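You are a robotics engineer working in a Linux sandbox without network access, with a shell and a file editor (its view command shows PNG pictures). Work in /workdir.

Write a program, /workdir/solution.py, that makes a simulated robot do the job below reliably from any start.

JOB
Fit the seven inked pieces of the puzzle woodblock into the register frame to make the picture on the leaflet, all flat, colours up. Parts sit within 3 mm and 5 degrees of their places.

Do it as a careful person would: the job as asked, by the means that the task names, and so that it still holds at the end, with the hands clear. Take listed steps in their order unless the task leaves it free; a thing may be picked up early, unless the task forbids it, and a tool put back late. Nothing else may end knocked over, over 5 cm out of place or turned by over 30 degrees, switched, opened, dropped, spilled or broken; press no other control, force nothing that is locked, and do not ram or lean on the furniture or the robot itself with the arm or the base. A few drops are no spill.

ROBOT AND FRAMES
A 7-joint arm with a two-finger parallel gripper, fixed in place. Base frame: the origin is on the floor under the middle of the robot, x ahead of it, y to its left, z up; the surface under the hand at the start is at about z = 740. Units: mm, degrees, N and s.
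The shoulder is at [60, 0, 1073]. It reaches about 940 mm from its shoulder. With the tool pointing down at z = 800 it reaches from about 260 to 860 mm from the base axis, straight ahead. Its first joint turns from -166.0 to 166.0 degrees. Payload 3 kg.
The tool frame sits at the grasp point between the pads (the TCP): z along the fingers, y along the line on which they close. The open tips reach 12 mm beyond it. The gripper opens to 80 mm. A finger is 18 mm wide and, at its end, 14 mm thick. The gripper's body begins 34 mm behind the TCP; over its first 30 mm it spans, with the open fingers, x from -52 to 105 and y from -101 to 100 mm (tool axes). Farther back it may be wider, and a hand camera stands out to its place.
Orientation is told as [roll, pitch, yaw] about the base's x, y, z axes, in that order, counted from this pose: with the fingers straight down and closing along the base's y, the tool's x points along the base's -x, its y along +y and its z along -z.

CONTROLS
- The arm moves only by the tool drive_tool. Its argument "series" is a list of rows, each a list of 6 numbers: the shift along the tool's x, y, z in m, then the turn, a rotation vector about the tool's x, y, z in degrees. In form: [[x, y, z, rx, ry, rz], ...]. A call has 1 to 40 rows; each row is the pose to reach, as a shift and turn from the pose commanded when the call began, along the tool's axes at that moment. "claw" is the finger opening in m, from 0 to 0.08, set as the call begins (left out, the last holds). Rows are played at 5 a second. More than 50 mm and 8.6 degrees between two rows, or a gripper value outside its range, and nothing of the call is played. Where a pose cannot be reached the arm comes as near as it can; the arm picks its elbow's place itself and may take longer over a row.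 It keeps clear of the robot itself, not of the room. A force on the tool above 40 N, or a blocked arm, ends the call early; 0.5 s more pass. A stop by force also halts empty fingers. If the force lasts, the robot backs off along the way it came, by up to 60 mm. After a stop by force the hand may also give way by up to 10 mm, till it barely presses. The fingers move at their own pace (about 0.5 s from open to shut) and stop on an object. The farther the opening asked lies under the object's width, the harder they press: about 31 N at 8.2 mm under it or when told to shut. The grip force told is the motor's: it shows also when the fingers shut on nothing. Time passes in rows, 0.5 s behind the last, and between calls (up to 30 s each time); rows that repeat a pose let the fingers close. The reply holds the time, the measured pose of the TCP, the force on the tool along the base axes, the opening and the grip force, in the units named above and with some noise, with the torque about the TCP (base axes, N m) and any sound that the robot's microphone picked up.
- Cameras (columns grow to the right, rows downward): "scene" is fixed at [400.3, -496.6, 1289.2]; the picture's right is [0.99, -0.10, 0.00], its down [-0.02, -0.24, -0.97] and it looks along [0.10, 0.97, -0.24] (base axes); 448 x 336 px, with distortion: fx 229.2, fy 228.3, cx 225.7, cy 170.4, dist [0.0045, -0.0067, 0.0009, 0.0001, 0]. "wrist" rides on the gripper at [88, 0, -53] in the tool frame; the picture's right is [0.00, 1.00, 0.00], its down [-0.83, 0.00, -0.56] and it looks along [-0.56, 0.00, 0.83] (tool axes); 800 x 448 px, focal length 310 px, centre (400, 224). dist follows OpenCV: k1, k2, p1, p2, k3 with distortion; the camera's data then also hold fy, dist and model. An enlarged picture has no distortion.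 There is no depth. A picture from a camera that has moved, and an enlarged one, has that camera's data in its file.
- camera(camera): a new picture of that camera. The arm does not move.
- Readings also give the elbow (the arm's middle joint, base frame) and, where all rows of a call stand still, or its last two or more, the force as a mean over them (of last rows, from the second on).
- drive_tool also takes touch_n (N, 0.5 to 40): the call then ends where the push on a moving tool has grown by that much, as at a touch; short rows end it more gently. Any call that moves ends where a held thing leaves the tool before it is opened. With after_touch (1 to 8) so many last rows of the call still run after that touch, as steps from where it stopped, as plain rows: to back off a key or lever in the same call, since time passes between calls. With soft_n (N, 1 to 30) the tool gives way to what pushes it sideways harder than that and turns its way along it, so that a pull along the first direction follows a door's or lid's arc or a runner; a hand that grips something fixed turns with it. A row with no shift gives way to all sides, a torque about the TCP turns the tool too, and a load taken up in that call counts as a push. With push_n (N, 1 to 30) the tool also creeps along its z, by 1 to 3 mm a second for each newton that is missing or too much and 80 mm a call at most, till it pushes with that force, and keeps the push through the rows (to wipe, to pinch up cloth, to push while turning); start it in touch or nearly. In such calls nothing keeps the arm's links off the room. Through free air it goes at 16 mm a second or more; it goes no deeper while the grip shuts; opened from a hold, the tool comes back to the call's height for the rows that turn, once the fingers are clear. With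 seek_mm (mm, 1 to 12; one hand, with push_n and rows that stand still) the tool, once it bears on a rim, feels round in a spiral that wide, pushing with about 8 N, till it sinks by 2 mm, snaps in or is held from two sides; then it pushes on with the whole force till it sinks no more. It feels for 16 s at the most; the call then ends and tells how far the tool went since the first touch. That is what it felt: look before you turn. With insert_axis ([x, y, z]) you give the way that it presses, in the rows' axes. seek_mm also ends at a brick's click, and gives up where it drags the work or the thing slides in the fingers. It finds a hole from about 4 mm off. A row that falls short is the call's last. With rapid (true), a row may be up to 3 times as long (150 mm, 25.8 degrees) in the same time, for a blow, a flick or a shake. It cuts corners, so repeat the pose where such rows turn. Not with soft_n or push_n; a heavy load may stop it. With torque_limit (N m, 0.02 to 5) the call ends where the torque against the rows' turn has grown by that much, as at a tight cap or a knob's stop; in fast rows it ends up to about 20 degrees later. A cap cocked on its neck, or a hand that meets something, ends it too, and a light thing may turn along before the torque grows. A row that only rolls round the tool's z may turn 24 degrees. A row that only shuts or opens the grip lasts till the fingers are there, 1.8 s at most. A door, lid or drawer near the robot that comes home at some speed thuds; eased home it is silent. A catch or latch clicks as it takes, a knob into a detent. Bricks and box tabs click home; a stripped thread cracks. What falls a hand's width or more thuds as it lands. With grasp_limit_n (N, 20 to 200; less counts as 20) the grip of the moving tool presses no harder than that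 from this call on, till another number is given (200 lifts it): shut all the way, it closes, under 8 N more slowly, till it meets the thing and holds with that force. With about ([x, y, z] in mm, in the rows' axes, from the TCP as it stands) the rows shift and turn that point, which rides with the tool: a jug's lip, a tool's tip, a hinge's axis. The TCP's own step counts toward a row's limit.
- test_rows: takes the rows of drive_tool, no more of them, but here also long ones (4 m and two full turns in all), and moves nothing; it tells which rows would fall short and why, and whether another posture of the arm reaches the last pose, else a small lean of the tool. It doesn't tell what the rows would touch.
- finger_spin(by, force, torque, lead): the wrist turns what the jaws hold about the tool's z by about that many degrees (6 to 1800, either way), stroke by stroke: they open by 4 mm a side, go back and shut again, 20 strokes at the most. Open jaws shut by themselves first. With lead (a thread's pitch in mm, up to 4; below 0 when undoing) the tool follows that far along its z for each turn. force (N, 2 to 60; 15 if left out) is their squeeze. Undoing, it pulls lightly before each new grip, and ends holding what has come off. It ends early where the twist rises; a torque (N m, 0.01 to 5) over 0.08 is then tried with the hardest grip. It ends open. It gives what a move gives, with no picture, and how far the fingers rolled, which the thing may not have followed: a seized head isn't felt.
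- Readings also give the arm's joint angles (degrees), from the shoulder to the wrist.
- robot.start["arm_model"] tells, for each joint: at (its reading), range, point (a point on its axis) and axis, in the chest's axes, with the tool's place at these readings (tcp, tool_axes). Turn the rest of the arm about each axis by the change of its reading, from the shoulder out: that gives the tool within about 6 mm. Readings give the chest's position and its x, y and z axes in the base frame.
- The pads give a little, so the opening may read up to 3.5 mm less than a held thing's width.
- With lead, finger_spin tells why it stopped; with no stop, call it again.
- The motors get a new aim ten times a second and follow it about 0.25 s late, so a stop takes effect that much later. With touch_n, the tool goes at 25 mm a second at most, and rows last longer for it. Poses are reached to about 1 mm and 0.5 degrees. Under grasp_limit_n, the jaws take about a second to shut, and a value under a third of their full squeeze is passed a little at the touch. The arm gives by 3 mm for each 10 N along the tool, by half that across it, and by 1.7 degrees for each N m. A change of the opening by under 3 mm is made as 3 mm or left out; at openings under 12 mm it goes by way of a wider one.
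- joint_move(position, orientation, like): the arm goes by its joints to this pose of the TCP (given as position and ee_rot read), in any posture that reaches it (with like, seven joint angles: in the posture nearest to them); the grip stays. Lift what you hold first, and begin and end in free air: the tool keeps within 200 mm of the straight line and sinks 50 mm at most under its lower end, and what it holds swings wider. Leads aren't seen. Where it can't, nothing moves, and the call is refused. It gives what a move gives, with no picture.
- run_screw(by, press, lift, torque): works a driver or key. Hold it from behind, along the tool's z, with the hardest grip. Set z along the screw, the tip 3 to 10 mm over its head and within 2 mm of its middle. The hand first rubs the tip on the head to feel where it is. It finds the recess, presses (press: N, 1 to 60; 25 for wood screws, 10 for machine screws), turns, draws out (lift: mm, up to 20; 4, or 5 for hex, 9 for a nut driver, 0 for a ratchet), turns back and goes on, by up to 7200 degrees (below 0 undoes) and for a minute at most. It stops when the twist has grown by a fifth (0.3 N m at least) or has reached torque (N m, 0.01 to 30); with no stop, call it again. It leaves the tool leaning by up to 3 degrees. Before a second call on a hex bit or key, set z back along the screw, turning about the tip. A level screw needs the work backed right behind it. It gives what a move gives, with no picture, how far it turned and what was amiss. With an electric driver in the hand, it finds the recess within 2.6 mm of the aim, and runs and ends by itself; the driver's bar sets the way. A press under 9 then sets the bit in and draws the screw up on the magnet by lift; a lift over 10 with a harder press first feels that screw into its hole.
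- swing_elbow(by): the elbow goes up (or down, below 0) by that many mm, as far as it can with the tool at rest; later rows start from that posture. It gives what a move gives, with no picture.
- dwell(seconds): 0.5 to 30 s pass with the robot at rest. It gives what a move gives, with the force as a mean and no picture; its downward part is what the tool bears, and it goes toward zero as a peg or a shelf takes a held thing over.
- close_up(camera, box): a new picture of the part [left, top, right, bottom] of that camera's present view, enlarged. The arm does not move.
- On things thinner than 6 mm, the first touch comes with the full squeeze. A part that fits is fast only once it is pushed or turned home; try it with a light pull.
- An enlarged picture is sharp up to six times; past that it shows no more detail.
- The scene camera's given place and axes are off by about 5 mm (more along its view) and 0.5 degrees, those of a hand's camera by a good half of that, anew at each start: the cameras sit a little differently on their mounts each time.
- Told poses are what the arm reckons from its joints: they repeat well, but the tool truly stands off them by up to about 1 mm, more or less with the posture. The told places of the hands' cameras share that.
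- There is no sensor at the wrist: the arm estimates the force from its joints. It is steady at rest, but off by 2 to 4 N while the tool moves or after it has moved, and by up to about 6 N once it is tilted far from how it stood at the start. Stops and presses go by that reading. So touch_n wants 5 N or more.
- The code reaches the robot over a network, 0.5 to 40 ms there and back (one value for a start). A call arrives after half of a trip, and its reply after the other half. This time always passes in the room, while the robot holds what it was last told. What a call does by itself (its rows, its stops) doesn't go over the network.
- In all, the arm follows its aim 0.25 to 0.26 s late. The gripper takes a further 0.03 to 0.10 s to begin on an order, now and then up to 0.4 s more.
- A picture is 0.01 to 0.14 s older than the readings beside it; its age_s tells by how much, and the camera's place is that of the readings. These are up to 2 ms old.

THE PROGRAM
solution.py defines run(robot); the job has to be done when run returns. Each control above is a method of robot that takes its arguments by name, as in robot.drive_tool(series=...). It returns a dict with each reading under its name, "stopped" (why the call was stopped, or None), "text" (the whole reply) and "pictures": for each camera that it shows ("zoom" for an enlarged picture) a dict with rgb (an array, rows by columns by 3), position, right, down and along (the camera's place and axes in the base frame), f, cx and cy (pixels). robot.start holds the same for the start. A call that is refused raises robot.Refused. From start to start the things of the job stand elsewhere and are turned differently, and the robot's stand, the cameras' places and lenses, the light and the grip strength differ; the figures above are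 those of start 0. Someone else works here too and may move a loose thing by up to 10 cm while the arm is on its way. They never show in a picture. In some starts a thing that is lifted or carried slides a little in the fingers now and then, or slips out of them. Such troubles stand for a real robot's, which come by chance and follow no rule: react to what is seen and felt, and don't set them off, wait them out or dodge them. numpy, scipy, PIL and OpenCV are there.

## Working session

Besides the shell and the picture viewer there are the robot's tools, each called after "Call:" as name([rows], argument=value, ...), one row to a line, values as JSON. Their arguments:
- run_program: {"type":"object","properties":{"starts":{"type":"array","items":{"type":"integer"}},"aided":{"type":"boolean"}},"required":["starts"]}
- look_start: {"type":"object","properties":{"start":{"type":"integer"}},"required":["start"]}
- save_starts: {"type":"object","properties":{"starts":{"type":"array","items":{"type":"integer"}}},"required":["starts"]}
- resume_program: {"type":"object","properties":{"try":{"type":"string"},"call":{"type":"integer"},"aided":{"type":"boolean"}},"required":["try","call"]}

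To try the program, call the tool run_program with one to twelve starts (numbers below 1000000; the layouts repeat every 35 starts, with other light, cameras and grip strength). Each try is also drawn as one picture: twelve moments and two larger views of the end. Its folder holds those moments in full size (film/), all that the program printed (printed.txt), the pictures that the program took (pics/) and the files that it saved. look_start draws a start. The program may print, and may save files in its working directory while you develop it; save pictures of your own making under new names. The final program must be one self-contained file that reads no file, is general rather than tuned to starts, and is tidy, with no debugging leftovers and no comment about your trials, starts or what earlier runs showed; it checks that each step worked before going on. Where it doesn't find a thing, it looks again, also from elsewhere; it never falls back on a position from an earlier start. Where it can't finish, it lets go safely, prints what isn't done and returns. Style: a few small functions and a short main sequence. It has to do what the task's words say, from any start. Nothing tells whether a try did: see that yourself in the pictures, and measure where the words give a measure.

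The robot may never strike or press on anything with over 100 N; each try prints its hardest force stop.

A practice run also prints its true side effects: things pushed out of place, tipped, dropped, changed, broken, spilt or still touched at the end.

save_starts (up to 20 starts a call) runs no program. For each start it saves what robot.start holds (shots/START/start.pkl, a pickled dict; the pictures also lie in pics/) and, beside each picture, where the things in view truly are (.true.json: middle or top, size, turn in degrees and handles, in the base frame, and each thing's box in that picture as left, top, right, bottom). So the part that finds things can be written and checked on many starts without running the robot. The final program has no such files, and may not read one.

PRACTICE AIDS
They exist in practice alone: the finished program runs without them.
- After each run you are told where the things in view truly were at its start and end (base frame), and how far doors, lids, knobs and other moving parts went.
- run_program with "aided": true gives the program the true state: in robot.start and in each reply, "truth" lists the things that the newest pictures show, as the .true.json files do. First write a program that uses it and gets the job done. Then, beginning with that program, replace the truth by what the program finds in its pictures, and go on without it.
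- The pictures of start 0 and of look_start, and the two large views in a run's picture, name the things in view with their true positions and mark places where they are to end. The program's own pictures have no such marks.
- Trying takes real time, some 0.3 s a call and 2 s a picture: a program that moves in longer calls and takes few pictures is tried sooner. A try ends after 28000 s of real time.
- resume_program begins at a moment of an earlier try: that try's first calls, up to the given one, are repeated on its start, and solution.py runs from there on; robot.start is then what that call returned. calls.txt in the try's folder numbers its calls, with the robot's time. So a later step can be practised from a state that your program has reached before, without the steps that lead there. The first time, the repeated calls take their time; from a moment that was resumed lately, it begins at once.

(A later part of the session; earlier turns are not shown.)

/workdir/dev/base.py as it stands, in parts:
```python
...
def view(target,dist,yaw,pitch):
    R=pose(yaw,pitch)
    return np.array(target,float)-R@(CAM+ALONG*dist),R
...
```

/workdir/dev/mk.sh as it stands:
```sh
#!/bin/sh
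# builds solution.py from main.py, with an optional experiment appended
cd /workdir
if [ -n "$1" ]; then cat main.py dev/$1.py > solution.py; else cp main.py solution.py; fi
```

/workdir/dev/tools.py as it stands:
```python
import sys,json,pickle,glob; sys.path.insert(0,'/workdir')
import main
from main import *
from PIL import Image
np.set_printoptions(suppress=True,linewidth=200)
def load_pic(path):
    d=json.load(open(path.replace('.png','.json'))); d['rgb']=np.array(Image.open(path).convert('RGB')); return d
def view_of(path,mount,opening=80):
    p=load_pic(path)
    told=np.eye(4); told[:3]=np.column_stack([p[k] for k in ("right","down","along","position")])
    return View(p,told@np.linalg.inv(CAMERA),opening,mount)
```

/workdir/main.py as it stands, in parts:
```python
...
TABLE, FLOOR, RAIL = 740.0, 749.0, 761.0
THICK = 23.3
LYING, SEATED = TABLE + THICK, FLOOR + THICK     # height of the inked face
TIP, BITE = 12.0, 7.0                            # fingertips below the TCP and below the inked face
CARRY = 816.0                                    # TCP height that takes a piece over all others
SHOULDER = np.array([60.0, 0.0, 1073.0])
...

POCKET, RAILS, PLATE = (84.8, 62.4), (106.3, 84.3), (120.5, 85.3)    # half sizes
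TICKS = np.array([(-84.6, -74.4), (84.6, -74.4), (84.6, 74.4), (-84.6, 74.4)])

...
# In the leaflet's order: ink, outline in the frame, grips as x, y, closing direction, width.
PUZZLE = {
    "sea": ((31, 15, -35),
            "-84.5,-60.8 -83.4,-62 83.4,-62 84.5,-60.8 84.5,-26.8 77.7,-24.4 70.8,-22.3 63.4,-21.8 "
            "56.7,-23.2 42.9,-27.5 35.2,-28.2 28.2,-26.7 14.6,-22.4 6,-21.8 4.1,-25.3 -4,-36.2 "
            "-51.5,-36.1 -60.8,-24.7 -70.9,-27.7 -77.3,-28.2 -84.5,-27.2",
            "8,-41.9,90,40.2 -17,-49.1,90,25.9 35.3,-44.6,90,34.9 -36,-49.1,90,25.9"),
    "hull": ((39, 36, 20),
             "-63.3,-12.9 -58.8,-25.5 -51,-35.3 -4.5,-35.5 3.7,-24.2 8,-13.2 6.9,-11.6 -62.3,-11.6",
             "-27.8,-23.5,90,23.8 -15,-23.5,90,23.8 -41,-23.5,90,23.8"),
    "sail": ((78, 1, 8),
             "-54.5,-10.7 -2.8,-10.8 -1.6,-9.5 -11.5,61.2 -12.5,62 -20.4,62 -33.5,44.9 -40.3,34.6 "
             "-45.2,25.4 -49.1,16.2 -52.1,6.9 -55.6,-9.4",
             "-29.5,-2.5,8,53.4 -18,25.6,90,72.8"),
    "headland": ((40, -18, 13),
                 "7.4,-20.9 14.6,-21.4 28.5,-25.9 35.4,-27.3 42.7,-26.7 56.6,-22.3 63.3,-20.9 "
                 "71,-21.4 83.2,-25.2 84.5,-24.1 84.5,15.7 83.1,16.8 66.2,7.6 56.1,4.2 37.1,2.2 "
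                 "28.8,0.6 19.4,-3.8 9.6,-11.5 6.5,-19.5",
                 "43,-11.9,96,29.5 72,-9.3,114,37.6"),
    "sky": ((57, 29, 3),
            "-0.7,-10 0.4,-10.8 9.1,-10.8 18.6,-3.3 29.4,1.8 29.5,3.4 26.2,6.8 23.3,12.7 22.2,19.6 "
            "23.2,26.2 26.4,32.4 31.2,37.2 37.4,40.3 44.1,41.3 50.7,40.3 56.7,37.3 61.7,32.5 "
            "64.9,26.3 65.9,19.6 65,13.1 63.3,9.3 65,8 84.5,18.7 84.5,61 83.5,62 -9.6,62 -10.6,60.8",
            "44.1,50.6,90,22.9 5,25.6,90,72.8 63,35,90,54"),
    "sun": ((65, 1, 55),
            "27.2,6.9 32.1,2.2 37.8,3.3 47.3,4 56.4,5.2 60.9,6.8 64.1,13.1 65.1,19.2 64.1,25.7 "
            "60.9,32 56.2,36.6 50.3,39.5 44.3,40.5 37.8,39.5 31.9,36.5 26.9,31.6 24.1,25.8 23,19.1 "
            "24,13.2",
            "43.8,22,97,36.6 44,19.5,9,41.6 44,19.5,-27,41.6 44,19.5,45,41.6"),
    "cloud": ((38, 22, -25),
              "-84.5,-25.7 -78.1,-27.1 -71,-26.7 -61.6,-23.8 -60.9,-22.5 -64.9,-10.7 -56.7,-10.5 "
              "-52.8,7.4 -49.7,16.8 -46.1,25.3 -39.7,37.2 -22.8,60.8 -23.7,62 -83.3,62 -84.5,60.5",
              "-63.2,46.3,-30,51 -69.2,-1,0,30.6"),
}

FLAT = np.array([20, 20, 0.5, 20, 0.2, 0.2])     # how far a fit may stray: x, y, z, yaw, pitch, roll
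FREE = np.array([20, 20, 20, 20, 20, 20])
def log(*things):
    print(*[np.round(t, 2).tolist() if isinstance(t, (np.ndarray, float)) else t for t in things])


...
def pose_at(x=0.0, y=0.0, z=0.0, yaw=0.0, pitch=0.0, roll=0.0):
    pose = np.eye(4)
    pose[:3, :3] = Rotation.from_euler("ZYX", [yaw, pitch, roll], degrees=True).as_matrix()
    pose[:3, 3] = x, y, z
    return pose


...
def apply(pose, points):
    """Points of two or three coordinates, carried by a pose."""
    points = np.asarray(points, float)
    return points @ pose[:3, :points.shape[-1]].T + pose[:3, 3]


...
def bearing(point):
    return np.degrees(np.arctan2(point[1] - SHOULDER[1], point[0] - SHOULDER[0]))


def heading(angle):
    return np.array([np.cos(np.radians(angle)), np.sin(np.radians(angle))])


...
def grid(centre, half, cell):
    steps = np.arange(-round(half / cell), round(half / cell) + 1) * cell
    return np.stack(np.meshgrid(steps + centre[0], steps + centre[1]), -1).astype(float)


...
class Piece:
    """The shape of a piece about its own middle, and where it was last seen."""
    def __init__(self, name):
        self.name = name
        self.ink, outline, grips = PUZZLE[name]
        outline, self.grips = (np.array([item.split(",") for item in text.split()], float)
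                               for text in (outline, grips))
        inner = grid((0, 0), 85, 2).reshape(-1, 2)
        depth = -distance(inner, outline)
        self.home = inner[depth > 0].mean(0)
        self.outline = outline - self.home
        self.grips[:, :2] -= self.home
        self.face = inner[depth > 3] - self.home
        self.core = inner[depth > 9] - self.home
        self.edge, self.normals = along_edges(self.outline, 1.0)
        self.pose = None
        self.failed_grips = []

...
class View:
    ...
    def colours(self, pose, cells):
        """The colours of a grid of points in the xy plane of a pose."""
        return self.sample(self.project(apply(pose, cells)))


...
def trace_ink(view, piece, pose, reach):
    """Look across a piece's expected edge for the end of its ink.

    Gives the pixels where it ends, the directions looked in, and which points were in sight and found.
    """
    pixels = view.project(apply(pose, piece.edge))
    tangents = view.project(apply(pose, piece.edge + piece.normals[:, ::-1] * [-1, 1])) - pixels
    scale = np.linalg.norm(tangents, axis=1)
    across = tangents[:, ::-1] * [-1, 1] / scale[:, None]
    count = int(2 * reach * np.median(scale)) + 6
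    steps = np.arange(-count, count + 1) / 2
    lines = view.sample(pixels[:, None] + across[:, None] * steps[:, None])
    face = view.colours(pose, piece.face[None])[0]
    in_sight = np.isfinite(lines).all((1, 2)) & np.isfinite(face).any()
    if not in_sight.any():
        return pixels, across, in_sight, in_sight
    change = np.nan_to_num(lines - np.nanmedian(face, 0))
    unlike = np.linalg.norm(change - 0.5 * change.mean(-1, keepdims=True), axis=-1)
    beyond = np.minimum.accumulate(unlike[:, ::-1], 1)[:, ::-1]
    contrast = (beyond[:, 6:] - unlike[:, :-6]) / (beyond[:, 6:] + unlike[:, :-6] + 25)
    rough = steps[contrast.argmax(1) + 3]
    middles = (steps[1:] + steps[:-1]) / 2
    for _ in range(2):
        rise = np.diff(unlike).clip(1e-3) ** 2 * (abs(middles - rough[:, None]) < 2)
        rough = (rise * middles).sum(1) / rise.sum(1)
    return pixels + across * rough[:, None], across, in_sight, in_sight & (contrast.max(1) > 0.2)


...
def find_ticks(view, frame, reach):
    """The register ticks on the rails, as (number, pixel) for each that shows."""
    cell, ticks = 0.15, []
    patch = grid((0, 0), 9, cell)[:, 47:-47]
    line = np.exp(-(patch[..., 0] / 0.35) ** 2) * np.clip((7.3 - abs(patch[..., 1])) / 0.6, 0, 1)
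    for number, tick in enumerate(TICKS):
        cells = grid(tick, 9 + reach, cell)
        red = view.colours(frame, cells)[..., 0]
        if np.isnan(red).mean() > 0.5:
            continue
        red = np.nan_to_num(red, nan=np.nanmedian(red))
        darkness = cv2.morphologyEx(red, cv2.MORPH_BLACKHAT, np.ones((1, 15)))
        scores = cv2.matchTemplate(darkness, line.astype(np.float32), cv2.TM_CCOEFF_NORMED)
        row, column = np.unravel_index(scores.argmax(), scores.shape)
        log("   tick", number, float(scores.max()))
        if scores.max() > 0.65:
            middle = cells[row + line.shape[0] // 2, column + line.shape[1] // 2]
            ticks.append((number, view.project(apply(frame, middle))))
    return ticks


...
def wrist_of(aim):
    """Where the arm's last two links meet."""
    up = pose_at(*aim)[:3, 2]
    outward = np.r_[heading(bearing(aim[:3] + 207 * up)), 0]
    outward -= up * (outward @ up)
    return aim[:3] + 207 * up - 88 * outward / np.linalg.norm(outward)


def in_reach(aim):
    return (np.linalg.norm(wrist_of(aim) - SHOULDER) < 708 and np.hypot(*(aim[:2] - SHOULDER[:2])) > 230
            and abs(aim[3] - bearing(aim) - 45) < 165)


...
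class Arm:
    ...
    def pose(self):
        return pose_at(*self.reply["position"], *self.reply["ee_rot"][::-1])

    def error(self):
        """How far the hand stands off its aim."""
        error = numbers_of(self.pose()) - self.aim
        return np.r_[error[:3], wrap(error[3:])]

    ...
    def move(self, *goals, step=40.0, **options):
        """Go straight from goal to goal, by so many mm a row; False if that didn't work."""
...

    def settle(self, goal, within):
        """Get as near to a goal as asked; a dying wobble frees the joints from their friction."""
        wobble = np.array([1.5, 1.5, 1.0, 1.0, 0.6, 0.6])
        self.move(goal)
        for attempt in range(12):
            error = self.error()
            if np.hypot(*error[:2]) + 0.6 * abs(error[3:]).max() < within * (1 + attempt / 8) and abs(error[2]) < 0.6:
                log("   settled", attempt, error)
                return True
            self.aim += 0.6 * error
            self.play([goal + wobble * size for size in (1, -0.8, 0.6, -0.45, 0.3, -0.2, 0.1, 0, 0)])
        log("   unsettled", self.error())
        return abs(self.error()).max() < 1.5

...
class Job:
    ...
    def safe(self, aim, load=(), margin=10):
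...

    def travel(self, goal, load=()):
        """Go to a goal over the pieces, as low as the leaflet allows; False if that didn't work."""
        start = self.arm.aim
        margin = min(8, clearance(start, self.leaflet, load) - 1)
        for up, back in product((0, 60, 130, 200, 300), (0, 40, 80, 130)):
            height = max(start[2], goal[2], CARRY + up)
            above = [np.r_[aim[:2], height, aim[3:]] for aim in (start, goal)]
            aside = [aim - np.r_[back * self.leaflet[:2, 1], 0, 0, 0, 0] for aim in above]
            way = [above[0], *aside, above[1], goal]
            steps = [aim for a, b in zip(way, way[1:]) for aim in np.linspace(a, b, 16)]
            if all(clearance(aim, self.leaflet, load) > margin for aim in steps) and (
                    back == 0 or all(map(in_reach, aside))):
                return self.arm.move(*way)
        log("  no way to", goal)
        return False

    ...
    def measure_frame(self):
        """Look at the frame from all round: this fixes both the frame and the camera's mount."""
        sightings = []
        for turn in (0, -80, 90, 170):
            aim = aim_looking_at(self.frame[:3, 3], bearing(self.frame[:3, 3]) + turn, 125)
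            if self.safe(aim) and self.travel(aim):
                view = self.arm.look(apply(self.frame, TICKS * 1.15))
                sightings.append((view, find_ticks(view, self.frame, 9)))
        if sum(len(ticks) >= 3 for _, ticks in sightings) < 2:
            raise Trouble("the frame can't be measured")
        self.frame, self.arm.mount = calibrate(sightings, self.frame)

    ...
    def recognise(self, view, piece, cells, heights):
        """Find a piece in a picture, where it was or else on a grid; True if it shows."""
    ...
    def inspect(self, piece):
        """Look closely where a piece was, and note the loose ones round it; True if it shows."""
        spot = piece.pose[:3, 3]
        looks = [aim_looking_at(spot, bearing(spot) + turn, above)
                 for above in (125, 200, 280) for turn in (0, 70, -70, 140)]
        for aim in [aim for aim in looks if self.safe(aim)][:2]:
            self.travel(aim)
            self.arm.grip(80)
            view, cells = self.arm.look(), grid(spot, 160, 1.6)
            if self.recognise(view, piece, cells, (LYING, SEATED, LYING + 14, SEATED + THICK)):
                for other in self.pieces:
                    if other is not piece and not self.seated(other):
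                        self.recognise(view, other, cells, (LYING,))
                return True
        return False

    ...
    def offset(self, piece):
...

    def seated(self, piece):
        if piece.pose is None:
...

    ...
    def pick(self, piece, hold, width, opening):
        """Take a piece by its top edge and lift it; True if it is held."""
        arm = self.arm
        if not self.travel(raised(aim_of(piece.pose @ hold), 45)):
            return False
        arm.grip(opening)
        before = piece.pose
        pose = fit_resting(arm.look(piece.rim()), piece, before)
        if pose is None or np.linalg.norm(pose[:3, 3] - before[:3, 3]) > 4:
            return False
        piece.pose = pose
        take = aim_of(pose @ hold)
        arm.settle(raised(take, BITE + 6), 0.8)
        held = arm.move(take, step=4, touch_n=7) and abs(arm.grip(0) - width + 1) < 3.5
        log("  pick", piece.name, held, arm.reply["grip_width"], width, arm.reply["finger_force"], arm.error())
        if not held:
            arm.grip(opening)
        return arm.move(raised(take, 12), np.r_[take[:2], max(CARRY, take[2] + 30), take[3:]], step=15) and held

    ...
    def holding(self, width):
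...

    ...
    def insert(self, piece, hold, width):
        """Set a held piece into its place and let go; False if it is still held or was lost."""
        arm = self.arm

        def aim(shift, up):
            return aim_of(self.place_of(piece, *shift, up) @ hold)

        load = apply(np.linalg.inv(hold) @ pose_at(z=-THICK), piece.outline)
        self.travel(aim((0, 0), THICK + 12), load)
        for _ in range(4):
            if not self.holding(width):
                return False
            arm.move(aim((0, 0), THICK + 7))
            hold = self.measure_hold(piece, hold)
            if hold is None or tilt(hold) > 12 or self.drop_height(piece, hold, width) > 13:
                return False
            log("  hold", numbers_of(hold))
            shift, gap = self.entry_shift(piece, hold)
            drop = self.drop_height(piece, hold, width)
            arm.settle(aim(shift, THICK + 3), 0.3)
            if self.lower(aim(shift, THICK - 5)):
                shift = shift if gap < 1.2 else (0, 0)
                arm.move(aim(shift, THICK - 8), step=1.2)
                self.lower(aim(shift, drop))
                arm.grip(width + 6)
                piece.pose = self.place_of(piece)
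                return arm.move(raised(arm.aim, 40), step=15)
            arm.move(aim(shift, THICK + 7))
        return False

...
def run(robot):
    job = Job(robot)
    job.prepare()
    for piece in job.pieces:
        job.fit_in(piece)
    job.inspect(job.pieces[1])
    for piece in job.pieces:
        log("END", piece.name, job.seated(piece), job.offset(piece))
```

```bash
cd /workdir && cat > dev/grips.py <<'E'
from tools import *
import matplotlib; matplotlib.use('Agg'); import matplotlib.pyplot as plt
S=.9775
fig,ax=plt.subplots(figsize=(14,11))
for n,(ink,o,g) in PUZZLE.items():
    o=np.array([i.split(',') for i in o.split()],float)*S
    f=lambda v:('%.1f'%v).replace('.0','')
    print(n,' '.join(f(x)+','+f(y) for x,y in o))
    g=np.array([i.split(',') for i in g.split()],float)*[S,S,1,S]
    print('   ',' '.join(','.join(f(v) for v in r) for r in g),'com',(Piece(n).home*S).round(1))
    ax.fill(*o.T,alpha=.3); ax.plot(*(Piece(n).home*S),'k+')
    for x,y,d,w in g:
        for s in(-1,1):
            p=apply(pose_at(x,y,0,d),[(s*w/2,-9),(s*w/2,9)]); ax.plot(*p[:,:2].T,'r')
ax.set_aspect(1); ax.grid(); ax.set_xticks(range(-90,91,10)); ax.set_yticks(range(-70,71,10)); fig.tight_layout(); fig.savefig('/tmp/g.png',dpi=80)
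E
cd dev && python3 grips.py
```

```text
Traceback (most recent call last):
  File "/workdir/dev/grips.py", line 2, in <module>
    import matplotlib; matplotlib.use('Agg'); import matplotlib.pyplot as plt
    ^^^^^^^^^^^^^^^^^
ModuleNotFoundError: No module named 'matplotlib'
```

View /tmp/g.png

```text
The path /tmp/g.png does not exist. Please provide a valid path.
```

```bash
cd /workdir && cat > dev/grips.py <<'E'
from tools import *
S=float(sys.argv[1]) if len(sys.argv)>1 else 1
im=np.full((860,1140,3),255,np.uint8); px=lambda p:np.round(np.asarray(p)[...,:2]*[6,-6]+[570,430]).astype(np.int32)
for v in range(-90,91,10):
    cv2.line(im,px((v,-70)),px((v,70)),(225,)*3); cv2.line(im,px((-95,v)),px((95,v)),(225,)*3)
    cv2.putText(im,str(v),px((v-2,-69)),0,.4,(0,0,0)); cv2.putText(im,str(v),px((-94,v)),0,.4,(0,0,0))
for n,(ink,o,g) in PUZZLE.items():
    o=np.array([i.split(',') for i in o.split()],float)*S
    f=lambda v:('%.1f'%v).replace('.0','')
    print(n,' '.join(f(x)+','+f(y) for x,y in o))
    g=np.array([i.split(',') for i in g.split()],float)*[S,S,1,S]
    print('   ',' '.join(','.join(f(v) for v in r) for r in g),'com',(Piece(n).home*S).round(1))
    cv2.polylines(im,[px(o)],True,(0,0,0)); cv2.circle(im,px(Piece(n).home*S),4,(255,0,0),-1)
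    for k,(x,y,d,w) in enumerate(g):
        for s in(-1,1):
            p=px(apply(pose_at(x,y,0,d),[(s*w/2,-9),(s*w/2,9)])); cv2.line(im,p[0],p[1],(0,0,255) if k==0 else (0,160,0),2)
cv2.imwrite('/tmp/g.png',im)
E
cd dev && python3 grips.py .9775
```

```text
sea -82.6,-59.4 -81.5,-60.6 81.5,-60.6 82.6,-59.4 82.6,-26.2 76,-23.9 69.2,-21.8 62,-21.3 55.4,-22.7 41.9,-26.9 34.4,-27.6 27.6,-26.1 14.3,-21.9 5.9,-21.3 4,-24.7 -3.9,-35.4 -50.3,-35.3 -59.4,-24.1 -69.3,-27.1 -75.6,-27.6 -82.6,-26.6
    7.8,-41,90,39.3 -16.6,-48,90,25.3 34.5,-43.6,90,34.1 -35.2,-48,90,25.3 com [  4.2 -43.9]
hull -61.9,-12.6 -57.5,-24.9 -49.9,-34.5 -4.4,-34.7 3.6,-23.7 7.8,-12.9 6.7,-11.3 -60.9,-11.3
    -27.2,-23,90,23.3 -14.7,-23,90,23.3 -40.1,-23,90,23.3 com [-27.2 -21.8]
sail -53.3,-10.5 -2.7,-10.6 -1.6,-9.3 -11.2,59.8 -12.2,60.6 -19.9,60.6 -32.7,43.9 -39.4,33.8 -44.2,24.8 -48,15.8 -50.9,6.7 -54.3,-9.2
    -28.8,-2.4,8,52.2 -17.6,25,90,71.2 com [-25.4  17.3]
headland 7.2,-20.4 14.3,-20.9 27.9,-25.3 34.6,-26.7 41.7,-26.1 55.3,-21.8 61.9,-20.4 69.4,-20.9 81.3,-24.6 82.6,-23.6 82.6,15.3 81.2,16.4 64.7,7.4 54.8,4.1 36.3,2.2 28.2,0.6 19,-3.7 9.4,-11.2 6.4,-19.1
    42,-11.6,96,28.8 70.4,-9.1,114,36.8 com [50.7 -9.1]
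sky -0.7,-9.8 0.4,-10.6 8.9,-10.6 18.2,-3.2 28.7,1.8 28.8,3.3 25.6,6.6 22.8,12.4 21.7,19.2 22.7,25.6 25.8,31.7 30.5,36.4 36.6,39.4 43.1,40.4 49.6,39.4 55.4,36.5 60.3,31.8 63.4,25.7 64.4,19.2 63.5,12.8 61.9,9.1 63.5,7.8 82.6,18.3 82.6,59.6 81.6,60.6 -9.4,60.6 -10.4,59.4
    43.1,49.5,90,22.4 4.9,25,90,71.2 61.6,34.2,90,52.8 com [32.5 34.5]
sun 26.6,6.7 31.4,2.2 36.9,3.2 46.2,3.9 55.1,5.1 59.5,6.6 62.7,12.8 63.6,18.8 62.7,25.1 59.5,31.3 54.9,35.8 49.2,38.6 43.3,39.6 36.9,38.6 31.2,35.7 26.3,30.9 23.6,25.2 22.5,18.7 23.5,12.9
    42.8,21.5,97,35.8 43,19.1,9,40.7 43,19.1,-27,40.7 43,19.1,45,40.7 com [42.9 20.4]
cloud -82.6,-25.1 -76.3,-26.5 -69.4,-26.1 -60.2,-23.3 -59.5,-22 -63.4,-10.5 -55.4,-10.3 -51.6,7.2 -48.6,16.4 -45.1,24.7 -38.8,36.4 -22.3,59.4 -23.2,60.6 -81.4,60.6 -82.6,59.1
    -61.8,45.3,-30,49.9 -67.6,-1,0,29.9 com [-62.8  24.4]
```

View /tmp/g.png

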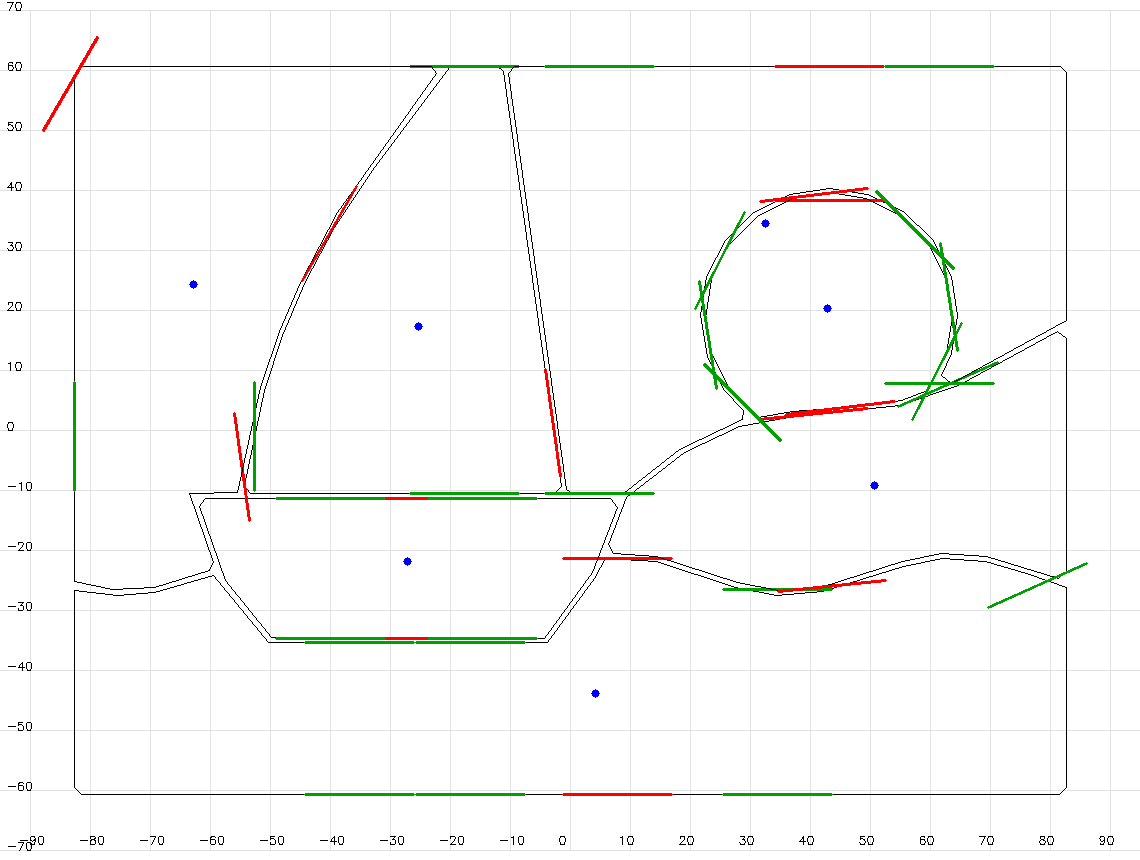

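```bash
cd /workdir && python3 - <<'E'
import re
s=open('main.py').read()
def rep(a,b,cnt=1):
    global s
    assert s.count(a)>=1,a
    s=s.replace(a,b) if cnt==0 else s.replace(a,b,cnt)
rep('''POCKET, RAILS, PLATE = (84.8, 62.4), (106.3, 84.3), (120.5, 85.3)    # half sizes
TICKS = np.array([(-84.6, -74.4), (84.6, -74.4), (84.6, 74.4), (-84.6, 74.4)])''',
'''POCKET, RAILS, PLATE = (83, 61), (104, 82.3), (118, 83.6)    # half sizes
TICKS = np.array([(-83, -73), (83, -73), (83, 73), (-83, 73)])''')
i=s.index('PUZZLE = {'); j=s.index('FLAT = ')
s=s[:i]+'''PUZZLE = {
    "sea": ((31, 15, -35),
            "-82.6,-59.4 -81.5,-60.6 81.5,-60.6 82.6,-59.4 82.6,-26.2 76,-23.9 69.2,-21.8 62,-21.3 "
            "55.4,-22.7 41.9,-26.9 34.4,-27.6 27.6,-26.1 14.3,-21.9 5.9,-21.3 4,-24.7 -3.9,-35.4 "
            "-50.3,-35.3 -59.4,-24.1 -69.3,-27.1 -75.6,-27.6 -82.6,-26.6",
            "-15.5,-48,90,25.3 7.8,-41,90,39.3 34.5,-43.6,90,34.1 -35.2,-48,90,25.3"),
    "hull": ((39, 36, 20),
             "-61.9,-12.6 -57.5,-24.9 -49.9,-34.5 -4.4,-34.7 3.6,-23.7 7.8,-12.9 6.7,-11.3 -60.9,-11.3",
             "-27.2,-23,90,23.3 -14.7,-23,90,23.3 -40.1,-23,90,23.3"),
    "sail": ((78, 1, 8),
             "-53.3,-10.5 -2.7,-10.6 -1.6,-9.3 -11.2,59.8 -12.2,60.6 -19.9,60.6 -32.7,43.9 -39.4,33.8 "
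             "-44.2,24.8 -48,15.8 -50.9,6.7 -54.3,-9.2",
             "-19,25,90,71.2 -28.8,-2.4,8,52.2"),
    "headland": ((40, -18, 13),
                 "7.2,-20.4 14.3,-20.9 27.9,-25.3 34.6,-26.7 41.7,-26.1 55.3,-21.8 61.9,-20.4 69.4,-20.9 "
                 "81.3,-24.6 82.6,-23.6 82.6,15.3 81.2,16.4 64.7,7.4 54.8,4.1 36.3,2.2 28.2,0.6 19,-3.7 "
                 "9.4,-11.2 6.4,-19.1",
                 "42,-11.6,96,28.8 70.4,-9.1,114,36.8"),
    "sky": ((57, 29, 3),
            "-0.7,-9.8 0.4,-10.6 8.9,-10.6 18.2,-3.2 28.7,1.8 28.8,3.3 25.6,6.6 22.8,12.4 21.7,19.2 "
            "22.7,25.6 25.8,31.7 30.5,36.4 36.6,39.4 43.1,40.4 49.6,39.4 55.4,36.5 60.3,31.8 63.4,25.7 "
            "64.4,19.2 63.5,12.8 61.9,9.1 63.5,7.8 82.6,18.3 82.6,59.6 81.6,60.6 -9.4,60.6 -10.4,59.4",
            "43.1,49.5,90,22.4 4.9,25,90,71.2 61.6,34.2,90,52.8"),
    "sun": ((65, 1, 55),
            "26.6,6.7 31.4,2.2 36.9,3.2 46.2,3.9 55.1,5.1 59.5,6.6 62.7,12.8 63.6,18.8 62.7,25.1 "
            "59.5,31.3 54.9,35.8 49.2,38.6 43.3,39.6 36.9,38.6 31.2,35.7 26.3,30.9 23.6,25.2 22.5,18.7 "
            "23.5,12.9",
            "42.8,21.5,97,35.8 43,19.1,9,40.7 43,19.1,-27,40.7 43,19.1,45,40.7"),
    "cloud": ((38, 22, -25),
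              "-82.6,-25.1 -76.3,-26.5 -69.4,-26.1 -60.2,-23.3 -59.5,-22 -63.4,-10.5 -55.4,-10.3 -51.6,7.2 "
              "-48.6,16.4 -45.1,24.7 -38.8,36.4 -22.3,59.4 -23.2,60.6 -81.4,60.6 -82.6,59.1",
              "-61.8,45.3,-30,49.9 -67.6,-1,0,29.9"),
}

'''+s[j:]
rep("THICK = 23.3","THICK = 23.1")
rep("CARRY = 816.0 ","CARRY = 807.0 ")
rep('''    print(*[np.round(t, 2).tolist() if isinstance(t, (np.ndarray, float)) else t for t in things])''',
'''    with open("log.txt", "a") as file:
        print(*[np.round(t, 2).tolist() if isinstance(t, (np.ndarray, float)) else t for t in things], file=file)''')
rep('''        self.pose = None
        self.failed''','''        self.nearest = np.linalg.norm(self.edge[:, None] - self.face, axis=-1).argsort(1)
        self.pose = None
        self.failed''')
rep('''    face = view.colours(pose, piece.face[None])[0]
    in_sight = np.isfinite(lines).all((1, 2)) & np.isfinite(face).any()
    if not in_sight.any():
        return pixels, across, in_sight, in_sight
    change = np.nan_to_num(lines - np.nanmedian(face, 0))
''','''    inks = view.colours(pose, piece.face[None])[0][piece.nearest[:, :int(20 + 25 * reach)]]
    in_sight = np.isfinite(lines).all((1, 2)) & np.isfinite(inks).any((1, 2))
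    change = np.zeros_like(lines)
    change[in_sight] = lines[in_sight] - np.nanmedian(inks[in_sight], 1, keepdims=True)
''')
# elbow
rep('''def in_reach(aim):
    return (np.linalg.norm(wrist_of(aim) - SHOULDER) < 708 and np.hypot(*(aim[:2] - SHOULDER[:2])) > 230
            and abs(aim[3] - bearing(aim) - 45) < 165)
''','''def in_reach(aim, nearest=190):
    return nearest < np.linalg.norm(wrist_of(aim) - SHOULDER) < 708 and abs(aim[3] - bearing(aim) - 45) < 165
''')
rep('''    def settle(self, goal, within):''','''    def raise_elbow(self):
        """Bring the elbow back over the hand if it has wandered to a side."""
        if abs((self.reply["elbow"] - SHOULDER)[:2] @ heading(bearing(self.aim) + 90)) > 70:
            log("  ELBOW", self.reply["elbow"], self.aim)
            try:
                self.reply = self.robot.swing_elbow(by=400)
            except self.robot.Refused as refusal:
                log("  refused", refusal)
                return
            log("  elbow now", self.reply["elbow"], self.error())

    def settle(self, goal, within):''')
rep('''    def travel(self, goal, load=()):
        """Go to a goal over the pieces, as low as the leaflet allows; False if that didn't work."""
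        start = self.arm.aim
''','''    def travel(self, goal, load=()):
        """Go to a goal over the pieces, as low as the leaflet allows; False if that didn't work."""
        self.arm.raise_elbow()
        start = self.arm.aim
''')
rep('''                return self.arm.move(*way)
''','''                arrived = self.arm.move(*way, step=20 if len(load) else 40)
                self.arm.raise_elbow()
                return arrived
''')
rep('''for aim in [aim for aim in looks if self.safe(aim)][:2]:''','''for aim in [aim for aim in looks if self.safe(aim) and in_reach(aim, 245)][:2]:''')
rep('''if self.safe(aim) and self.travel(aim):''','''if self.safe(aim) and in_reach(aim, 230) and self.travel(aim):''')
rep("max(CARRY, take[2] + 30)","max(CARRY, take[2] + 28)")
rep("self.travel(aim((0, 0), THICK + 12), load)","self.travel(aim((0, 0), THICK + 7), load)")
rep('''            if not self.holding(width):
                return False
            arm.move(aim((0, 0), THICK + 7))
''','''            if not self.holding(width):
                return False
''')
rep('''            arm.move(aim(shift, THICK + 7))
        return False''','''            arm.move(aim((0, 0), THICK + 7))
        return False''')
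rep('''    job.inspect(job.pieces[1])
    for piece in job.pieces:
        log("END", piece.name, job.seated(piece), job.offset(piece))''','''    for piece in job.pieces:
        if piece.pose is not None:
            job.inspect(piece)
            log("END", piece.name, job.seated(piece), job.offset(piece))
    print([(piece.name, np.round(job.offset(piece)[[0, 1, 3]], 1).tolist() if job.seated(piece) else "NO") for piece in job.pieces])''')
rep('''        log("   tick", number, float(scores.max()))\n''','')
rep('''            if self.recognise(view, piece, cells, (LYING, SEATED, LYING + 14, SEATED + THICK)):
                for other in self.pieces:
                    if other is not piece and not self.seated(other):
                        self.recognise(view, other, cells, (LYING,))''','''            if self.recognise(view, piece, cells, (LYING, SEATED, LYING + 14, SEATED + THICK)):
                for other in self.pieces:
                    if other is not piece and not self.seated(other) and not self.seated(piece):
                        self.recognise(view, other, cells, (LYING,))''')
open('main.py','w').write(s)
E
dev/mk.sh
```

```text
(no output)
```

Call:
run_program(starts=[25,0,3])

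```text
start 25: the program crashed; ended at 45 s after 32 calls; force stops 0; side effects: none; picture: runs/012_start25/film.png
truly, at the start (base frame, mm): sea piece middle [443.0, -402.0, 752.0], turned -162.0 degrees; hull piece middle [435.0, -211.0, 752.0], turned 40.0 degrees; sail piece middle [624.0, -302.0, 752.0], turned -91.0 degrees; headland piece middle [588.0, 134.0, 752.0], turned 78.0 degrees; sun piece middle [591.0, -490.0, 752.0], turned 3.0 degrees; sky piece middle [354.0, -1.0, 752.0], turned -63.0 degrees; cloud piece middle [730.0, 270.0, 752.0], turned 42.0 degrees; leaflet middle [860.0, -179.0, 873.0], turned -97.0 degrees
truly, at the end (base frame, mm): sea piece middle [443.0, -402.0, 752.0], turned -162.0 degrees; hull piece middle [435.0, -211.0, 752.0], turned 40.0 degrees; sail piece middle [624.0, -302.0, 752.0], turned -91.0 degrees; headland piece middle [588.0, 134.0, 752.0], turned 78.0 degrees; sun piece middle [591.0, -490.0, 752.0], turned 3.0 degrees; sky piece middle [354.0, -1.0, 752.0], turned -63.0 degrees; cloud piece middle [730.0, 270.0, 752.0], turned 42.0 degrees; leaflet middle [860.0, -179.0, 873.0], turned -97.0 degrees
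Traceback (most recent call last):
  File "solution.py", line 866, in run
    job.prepare()
    ~~~~~~~~~~~^^
  File "solution.py", line 618, in prepare
    self.measure_frame()
    ~~~~~~~~~~~~~~~~~~^^
  File "solution.py", line 598, in measure_frame
    raise Trouble("the frame can't be measured")
<run_path>.Trouble: the frame can't be measured

start 0: the program ran to its end; ended at 498 s after 296 calls; force stops 0; side effects: none; picture: runs/012_start0/film.png
truly, at the start (base frame, mm): sea piece middle [519.0, 252.0, 752.0], turned 51.0 degrees; hull piece middle [151.0, 408.0, 752.0], turned -141.0 degrees; sail piece middle [631.0, 380.0, 752.0], turned 50.0 degrees; headland piece middle [141.0, 625.0, 752.0], turned 144.0 degrees; sun piece middle [789.0, 328.0, 752.0], turned -119.0 degrees; sky piece middle [149.0, 786.0, 752.0], turned 144.0 degrees; cloud piece middle [277.0, 690.0, 752.0], turned 74.0 degrees
truly, at the end (base frame, mm): sea piece middle [445.0, 464.0, 761.0], turned -39.0 degrees; hull piece middle [436.0, 494.0, 761.0], turned -40.0 degrees; sail piece middle [467.0, 532.0, 761.0], turned -39.0 degrees; headland piece middle [502.0, 462.0, 761.0], turned -39.0 degrees; sun piece middle [785.0, 343.0, 752.0], turned -104.0 degrees; sky piece middle [516.0, 492.0, 761.0], turned -39.0 degrees; cloud piece middle [443.0, 545.0, 767.0], turned -39.0 degrees; leaflet middle [599.0, 778.0, 873.0], turned -39.0 degrees
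[('sea', [0.2, -0.4, 0.2]), ('hull', 'NO'), ('sail', [1.4, -0.3, 0.0]), ('headland', [0.1, -1.3, 0.4]), ('sky', [0.5, 0.1, 0.1]), ('sun', 'NO'), ('cloud', 'NO')]

start 3: the program ran to its end; ended at 768 s after 493 calls; force stops 0; side effects: none; picture: runs/012_start3/film.png
truly, at the start (base frame, mm): sea piece middle [661.0, -418.0, 752.0], turned 99.0 degrees; hull piece middle [754.0, 126.0, 752.0], turned 70.0 degrees; sail piece middle [411.0, -203.0, 752.0], turned -81.0 degrees; headland piece middle [581.0, 81.0, 752.0], turned 108.0 degrees; sun piece middle [507.0, -378.0, 752.0], turned -173.0 degrees; sky piece middle [738.0, -21.0, 752.0], turned 48.0 degrees; cloud piece middle [719.0, 239.0, 752.0], turned 141.0 degrees
truly, at the end (base frame, mm): sea piece middle [539.0, -109.0, 761.0], turned -96.0 degrees; hull piece middle [559.0, -84.0, 761.0], turned -97.0 degrees; sail piece middle [607.0, -89.0, 761.0], turned -96.0 degrees; headland piece middle [569.0, -158.0, 761.0], turned -96.0 degrees; sun piece middle [597.0, -158.0, 761.0], turned -98.0 degrees; sky piece middle [602.0, -152.0, 761.0], turned -96.0 degrees; cloud piece middle [603.0, -63.0, 761.0], turned -96.0 degrees; leaflet middle [897.0, -146.0, 873.0], turned -96.0 degrees
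[('sea', [0.3, -0.6, 0.1]), ('hull', [-0.4, -1.2, -1.2]), ('sail', [0.1, -1.0, 0.0]), ('headland', [0.2, -1.1, 0.2]), ('sky', [-0.5, 0.3, 0.0]), ('sun', [-0.5, 0.7, -1.9]), ('cloud', [-0.3, -0.4, 0.0])]
```

```bash
cd /workdir && cat > dev/show.sh <<'E'
#!/bin/sh
# condensed log of a run
grep -v "^   fit\|^   search\|settled" /workdir/runs/$1/log.txt | sed 's/stopped in row/row/g; s/; the commanded pose.*of the row//; s/; the commanded pose now lies on the row.s line, as far along as the tool got//g; s/the force on the tool changed by as much as was asked/TOUCH/g' | cut -c1-${2:-170}
E
chmod +x dev/show.sh; cat runs/012_start25/log.txt; dev/show.sh 012_start0
```

```text
frame 0.89 586.0 -32.0 0
frame 0.87 606.0 -124.0 3
calibrate [25.37, 88.77, -0.11, -0.33, -0.92, 2.67, -15.1, 0.38, 10.25, -0.58] rms 0.31 0.49
lettering 0.0 0.0
leaflet 0.86 -127.5 570.0 -1.5
frame 0.96 474.0 492.0 141
calibrate [1.27, 4.29, 0.0, -0.49, -0.03, -0.03, 0.27, 0.05, 0.09, 0.06] rms 0.03 0.05
lettering 0.0 0.18
leaflet 0.78 -82.5 210.0 0.0
calibrate [-2.93, 5.35, 0.05, 0.07, 2.46, 4.29, 2.48, -0.03, 0.18, -0.07] rms 5.12 26.44
FRAME [471.46, 495.46, 761.05, -39.42, 0.0, 0.0] LEAFLET [540.21, 704.0, 740.0, -39.49, 0.0, 0.0]
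LOCATED sea [524.31, 252.22, 762.91, 50.77, -0.14, 0.04] offset [191.36, -110.24, -9.24, 90.19, -0.14, 0.04] t 60.5 [166.0, 73.8, 1373.0]
  grip 0.1 (0, -90)
  pick sea True 24.8 25.3 30.8 [0.54, -0.54, 0.49, -0.22, 0.12, 0.1]
  ELBOW [146.9, 229.9, 1287.9] [429.0, 468.22, 807.25, -39.42, 0.0, 0.0]
  elbow now [164.1, 218.0, 1292.9] [-0.1, -0.22, -0.55, 0.02, 0.0, 0.1]
  hold [-19.27, -3.1, 5.21, -0.38, -0.0, -1.89]
  entry [0.0, 0.0] 99.0
   lower True [-0.13, 0.15, 0.44, -0.0, 0.2, -0.11] [-0.7, -0.7, -1.0] [429.5, 468.9, 795.9]
   lower True [-0.43, 0.35, 0.74, -0.0, 0.2, -0.11] [1.3, 2.0, 0.9] [429.2, 469.1, 778.6]
LOCATED sea [446.82, 458.59, 772.33, -39.04, 0.02, 0.07] offset [0.46, -0.03, 0.18, 0.38, 0.02, 0.07] t 94.7 [160.1, 141.1, 1350.1]
LOCATED hull [152.36, 406.55, 763.36, -140.53, 0.03, -0.03] offset [-162.96, -249.11, -8.79, -101.11, 0.03, -0.03] t 98.6 [66.0, 45.0, 1396.2]
  grip 0.0 (0, 90)
LOCATED hull [164.98, 331.35, 763.0, -144.09, -0.01, 0.0] offset [-105.47, -299.19, -9.15, -104.67, -0.01, 0.0] t 106.6 [66.0, 42.9, 1397.0]
  grip 0.18 (0, -90)
  pick hull True 22.5 23.3 31.0 [0.19, 0.27, 0.58, 0.09, -0.13, -0.01]
  ELBOW [70.1, 290.0, 1223.1] [435.84, 494.97, 807.25, -39.42, 0.0, 0.0]
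  elbow now [166.0, 231.1, 1278.9] [0.06, 0.63, 0.75, -0.18, 0.1, 0.1]
  hold [-0.18, -0.11, 5.28, 0.05, 0.57, -0.06]
  entry [-0.8, 1.8] 2.06
   lower True [0.14, 0.47, 0.36, -0.13, -0.27, 0.06] [1.2, 0.1, -0.4] [436.9, 497.9, 795.9]
   lower True [0.37, -0.04, 0.58, -0.13, -0.27, 0.06] [0.7, -0.7, -1.3] [436.6, 495.5, 786.0]
LOCATED hull [436.97, 496.57, 772.32, -36.37, 0.0, 0.08] offset [-0.27, 1.16, 0.16, 3.05, 0.0, 0.08] t 149.2 [165.0, 155.0, 1340.0]
LOCATED sail [638.13, 376.7, 763.99, 49.64, -0.18, -0.05] offset [229.49, -3.28, -8.16, 89.06, -0.18, -0.05] t 152.7 [239.0, 152.0, 1300.1]
  grip 0.11 (0, -90)
  pick sail True 70.4 71.2 30.8 [0.12, 0.52, 0.13, 0.09, 0.19, -0.01]
  hold [8.16, 8.19, 4.02, -0.32, 1.6, -0.41]
  entry [-1.4, 2.4] 0.87
   lower True [-0.28, -0.05, 0.13, -0.06, -0.0, -0.09] [0.5, 0.3, 0.7] [474.6, 528.8, 794.4]
  NOT ARRIVED [474.88, 528.85, 785.92, -39.74, 1.6, -0.41] [-0.38, -0.75, 2.38, -0.06, -0.0, 0.21] row 6: TOUCH [-1.0, -0.7, -0.1] row 6: TOUCH
   lower False [0.0, 0.0, 0.0, 0.0, 0.0, 0.0] [-1.0, -0.7, -0.1] [474.5, 528.1, 788.3]
LOCATED sail [464.79, 522.88, 772.61, -40.89, -0.02, 0.12] offset [2.75, -0.42, 0.46, -1.47, -0.02, 0.12] t 188.1 [173.0, 182.0, 1319.9]
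LOCATED headland [138.42, 631.17, 763.39, 144.26, -0.03, -0.1] offset [-393.95, -97.33, -8.76, -176.32, -0.03, -0.1] t 193.7 [89.1, 199.0, 1329.9]
  grip 0.0 (0, -90)
  pick headland True 28.3 28.8 30.7 [0.12, 0.1, 0.03, -0.12, 0.17, -0.12]
  ELBOW [173.3, 240.1, 1264.0] [496.53, 459.83, 807.25, -33.42, 0.0, 0.0]
  elbow now [185.1, 230.1, 1268.9] [-0.23, -0.03, -0.05, 0.22, -0.1, 0.2]
  hold [-9.54, -1.5, 6.04, 5.47, 1.55, -0.21]
  entry [1.8, 1.6] 2.03
   lower True [0.17, -0.4, 0.11, 0.25, 0.15, 0.01] [0.0, -2.1, 0.1] [498.8, 460.8, 796.4]
   lower True [-0.23, -0.1, 0.35, 0.25, 0.15, 0.01] [2.4, -0.5, 0.9] [496.0, 461.0, 786.0]
LOCATED headland [505.31, 456.47, 772.49, -39.48, 0.0, 0.06] offset [0.41, 0.69, 0.33, -0.06, 0.0, 0.06] t 232.0 [179.2, 158.9, 1332.2]
LOCATED sky [145.99, 775.11, 763.44, 144.22, -0.03, -0.1] offset [-461.61, -25.92, -8.71, -176.36, -0.03, -0.1] t 236.7 [95.0, 284.9, 1227.9]
  grip 0.0 (0, -90)
  pick sky True 21.9 22.4 31.1 [-0.37, -0.29, -0.16, -0.02, 0.05, 0.28]
  ELBOW [201.1, 253.0, 1224.1] [536.18, 506.33, 807.25, -39.42, 0.0, 0.0]
  elbow now [210.1, 246.0, 1226.9] [-0.68, -0.03, 0.05, 0.02, 0.0, -0.2]
  hold [11.1, 14.81, 4.62, 0.03, 0.52, 0.46]
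  entry [2.4, 2.4] -0.2
   lower True [-0.21, 0.67, -0.17, -0.01, -0.22, -0.16] [0.5, 0.4, 1.0] [540.2, 507.4, 794.7]
  NOT ARRIVED [540.41, 506.73, 777.27, -39.39, 0.52, 0.46] [-0.61, 0.07, 11.63, -0.01, -0.32, -0.16] row 8: TOUCH [1.3, 1.2, 0.6] row 8: TOUCH
   lower False [0.0, 0.0, 0.0, 0.0, 0.0, 0.0] [1.3, 1.2, 0.6] [539.8, 506.8, 788.9]
LOCATED sky [520.79, 500.8, 782.22, -38.7, -2.4, 3.88] offset [2.11, 0.17, 10.07, 0.72, -2.4, 3.88] t 270.3 [198.0, 178.3, 1310.0]
  grip 0.0 (0, -90)
  pick sky True 21.6 22.4 31.5 [-0.01, -0.21, 0.81, -0.07, 0.04, -0.19]
  hold [11.12, 14.96, 5.97, 0.31, 0.45, -1.02]
  entry [1.8, 2.4] 1.25
   lower True [-0.06, 0.19, 0.08, -0.09, -0.05, -0.08] [2.1, 3.0, -1.3] [540.0, 507.4, 796.3]
   lower True [-0.55, 0.4, -0.32, -0.09, -0.05, -0.08] [1.8, -1.0, -1.0] [536.6, 506.9, 778.3]
LOCATED sky [519.56, 501.86, 772.6, -39.38, 0.06, 0.2] offset [0.48, 0.21, 0.45, 0.04, 0.06, 0.2] t 307.6 [199.0, 177.0, 1309.1]
LOCATED sun [788.24, 328.08, 763.86, -118.79, 0.11, 0.1] offset [308.2, 51.4, -8.29, -79.37, 0.11, 0.1] t 311.6 [323.1, 147.0, 1199.9]
  drag sun [793.32, 331.3, 777.78, 204.31, 15.0, 0.0] [-31.91, -14.38, 0.0]
  NOT ARRIVED [793.32, 331.3, 771.78, 204.31, 15.0, 0.0] [0.08, 0.3, 5.52, 0.09, 0.0, 0.2] row 6: TOUCH [0.0, 0.7, 0.2] row 6: TOUCH
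  dragged [764.1, 318.3, 775.7] [1.8, 2.8, 9.1] [358.1, 91.1, 1169.9]
  NOT ARRIVED [761.49, 317.22, 822.3, 204.4, 15.0, 0.2] [1.41, 0.18, -7.0, 0.0, -0.3, -0.2] None [1.6, -0.6, -3.2] chest axes: [[1.0, 0.0, 0.0], [0.0, 1.0, 0.0], [0.0, 0.
LOCATED sun [783.53, 330.48, 763.86, -119.05, 0.14, 0.13] offset [303.04, 50.27, -8.29, -79.63, 0.14, 0.13] t 333.4 [300.0, 145.1, 1241.0]
  drag sun [778.09, 329.85, 775.84, 24.67, 0.0, 0.0] [-31.84, -14.54, 0.0]
  NOT ARRIVED [778.09, 329.85, 769.84, 24.67, 0.0, 0.0] [0.51, 0.35, 5.46, 0.13, 0.0, 0.0] row 8: TOUCH [1.4, 1.5, -0.1] row 8: TOUCH
  dragged [746.6, 316.0, 774.4] [-0.2, -1.7, 5.2] [334.9, 156.1, 1154.0]
LOCATED sun [793.46, 337.48, 763.71, -108.49, 0.12, 0.15] offset [306.26, 61.98, -8.44, -69.07, 0.12, 0.15] t 346.2 [300.0, 142.0, 1244.1]
  drag sun [798.36, 340.72, 777.63, 204.77, 15.0, 0.0] [-31.8, -14.63, 0.0]
  NOT ARRIVED [798.36, 340.72, 771.63, 204.77, 15.0, 0.0] [0.04, 0.28, 5.87, -0.07, 0.3, 0.0] row 5: TOUCH [2.3, -0.7, 1.4] row 5: TOUCH
  dragged [768.7, 328.3, 775.9] [-0.1, 1.1, 6.1] [362.0, 89.9, 1161.1]
  NOT ARRIVED [766.6, 326.37, 822.5, 204.7, 15.3, 0.0] [1.8, 0.93, -7.7, 0.0, 0.0, 0.0] None [1.8, 0.5, -1.9] chest axes: [[1.0, 0.0, 0.0], [0.0, 1.0, 0.0], [0.0, 0.0, 1.
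LOCATED sun [787.55, 333.27, 763.98, -108.72, 0.14, 0.16] offset [304.37, 54.97, -8.17, -69.3, 0.14, 0.16] t 367.8 [308.0, 140.0, 1233.1]
  drag sun [792.46, 336.51, 777.9, 204.68, 15.0, 0.0] [-31.82, -14.58, 0.0]
  NOT ARRIVED [792.46, 336.51, 771.9, 204.68, 15.0, 0.0] [0.34, -0.21, 5.4, -0.18, -0.3, 0.0] row 7: TOUCH [0.7, 0.8, 0.2] row 7: TOUCH
  dragged [762.9, 323.1, 775.4] [0.5, -0.1, 7.5] [361.0, 85.0, 1166.9]
  NOT ARRIVED [760.98, 321.72, 822.3, 204.5, 14.7, 0.0] [1.22, 0.68, -7.5, -0.1, 0.1, 0.0] None [1.8, 1.7, -1.4] chest axes: [[1.0, 0.0, 0.0], [0.0, 1.0, 0.0], [0.0, 0.0,
LOCATED sun [782.09, 331.99, 763.75, -108.33, 0.13, 0.15] offset [300.96, 50.52, -8.4, -68.91, 0.13, 0.15] t 390.1 [304.8, 136.1, 1240.1]
  drag sun [776.86, 330.36, 775.73, 24.74, 0.0, 0.0] [-31.8, -14.62, 0.0]
  NOT ARRIVED [776.86, 330.36, 769.73, 24.74, 0.0, 0.0] [0.54, 0.24, 5.77, 0.06, 0.1, 0.1] row 7: TOUCH [0.7, 0.6, 1.1] row 7: TOUCH
  dragged [744.4, 315.4, 774.6] [0.4, 0.6, 4.8] [339.0, 148.1, 1158.1]
LOCATED sun [781.28, 336.47, 763.78, -107.61, 0.13, 0.17] offset [297.5, 53.46, -8.37, -68.19, 0.13, 0.17] t 402.7 [303.0, 132.1, 1246.9]
  drag sun [775.46, 332.86, 775.75, 24.95, 0.0, 0.0] [-31.72, -14.8, 0.0]
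  NOT ARRIVED [775.46, 332.86, 769.75, 24.95, 0.0, 0.0] [-0.56, 0.24, 5.65, -0.05, -0.1, 0.1] row 5: TOUCH [2.2, 1.8, -0.5] row 5: TOUCH
  dragged [742.8, 318.5, 771.0] [0.2, -0.4, -1.2] [340.0, 146.0, 1155.8]
LOCATED sun [787.81, 344.94, 763.77, -103.07, 0.12, 0.15] offset [297.16, 64.15, -8.38, -63.65, 0.12, 0.15] t 414.9 [304.8, 130.0, 1245.0]
  drag sun [792.59, 348.22, 777.69, 205.42, 15.0, 0.0] [-31.63, -14.99, 0.0]
  NOT ARRIVED [792.59, 348.22, 771.69, 205.42, 15.0, 0.0] [0.31, 0.08, 5.51, 0.28, 0.0, 0.3] row 5: TOUCH [1.5, 1.5, 0.7] row 5: TOUCH
  dragged [763.6, 334.4, 775.4] [2.4, 1.4, 8.2] [365.0, 80.8, 1157.9]
  NOT ARRIVED [761.27, 333.31, 822.2, 205.7, 15.0, 0.3] [1.03, 0.49, -7.8, 0.0, 0.0, 0.1] None [1.3, 0.8, -1.5] chest axes: [[1.0, 0.0, 0.0], [0.0, 1.0, 0.0], [0.0, 0.0, 
LOCATED cloud [266.89, 681.8, 763.45, 73.58, -0.09, -0.03] offset [-213.83, -11.2, -8.7, 113.0, -0.09, -0.03] t 435.3 [158.0, 228.0, 1285.1]
  grip 0.0 (0, 90)
  pick cloud True 49.2 49.9 31.2 [-0.24, 0.43, 0.49, 0.13, 0.04, -0.17]
  hold [0.61, 20.79, 5.08, 60.54, 0.0, 0.07]
  entry [-2.4, 2.4] 1.17
   lower True [-0.04, -0.32, 0.27, -0.02, -0.1, -0.07] [1.7, 0.2, -0.8] [452.5, 573.4, 795.6]
   lower False [0.76, 0.48, 3.75, -0.02, -0.2, 0.03] [0.0, 0.7, 5.5] [453.3, 574.2, 789.1]
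LOCATED cloud [439.2, 554.58, 781.0, -39.12, 0.07, 7.55] offset [0.07, -0.06, 8.85, 0.3, 0.07, 7.55] t 474.6 [192.0, 174.9, 1314.9]
END sea True [0.25, -0.39, -0.05, 0.16, -0.01, 0.25]
END hull False [1.04, -1.59, 2.02, -0.25, -0.46, 4.3]
END sail True [1.35, -0.32, 0.55, 0.03, -0.02, 0.09]
END headland True [0.14, -1.35, 0.58, 0.38, 0.0, 0.1]
END sky True [0.49, 0.15, 0.46, 0.06, 0.06, 0.21]
END sun False [295.56, 59.81, -8.38, -65.22, 0.13, 0.14]
END cloud False [-0.06, -0.22, 9.24, 0.39, 0.19, 7.27]
```

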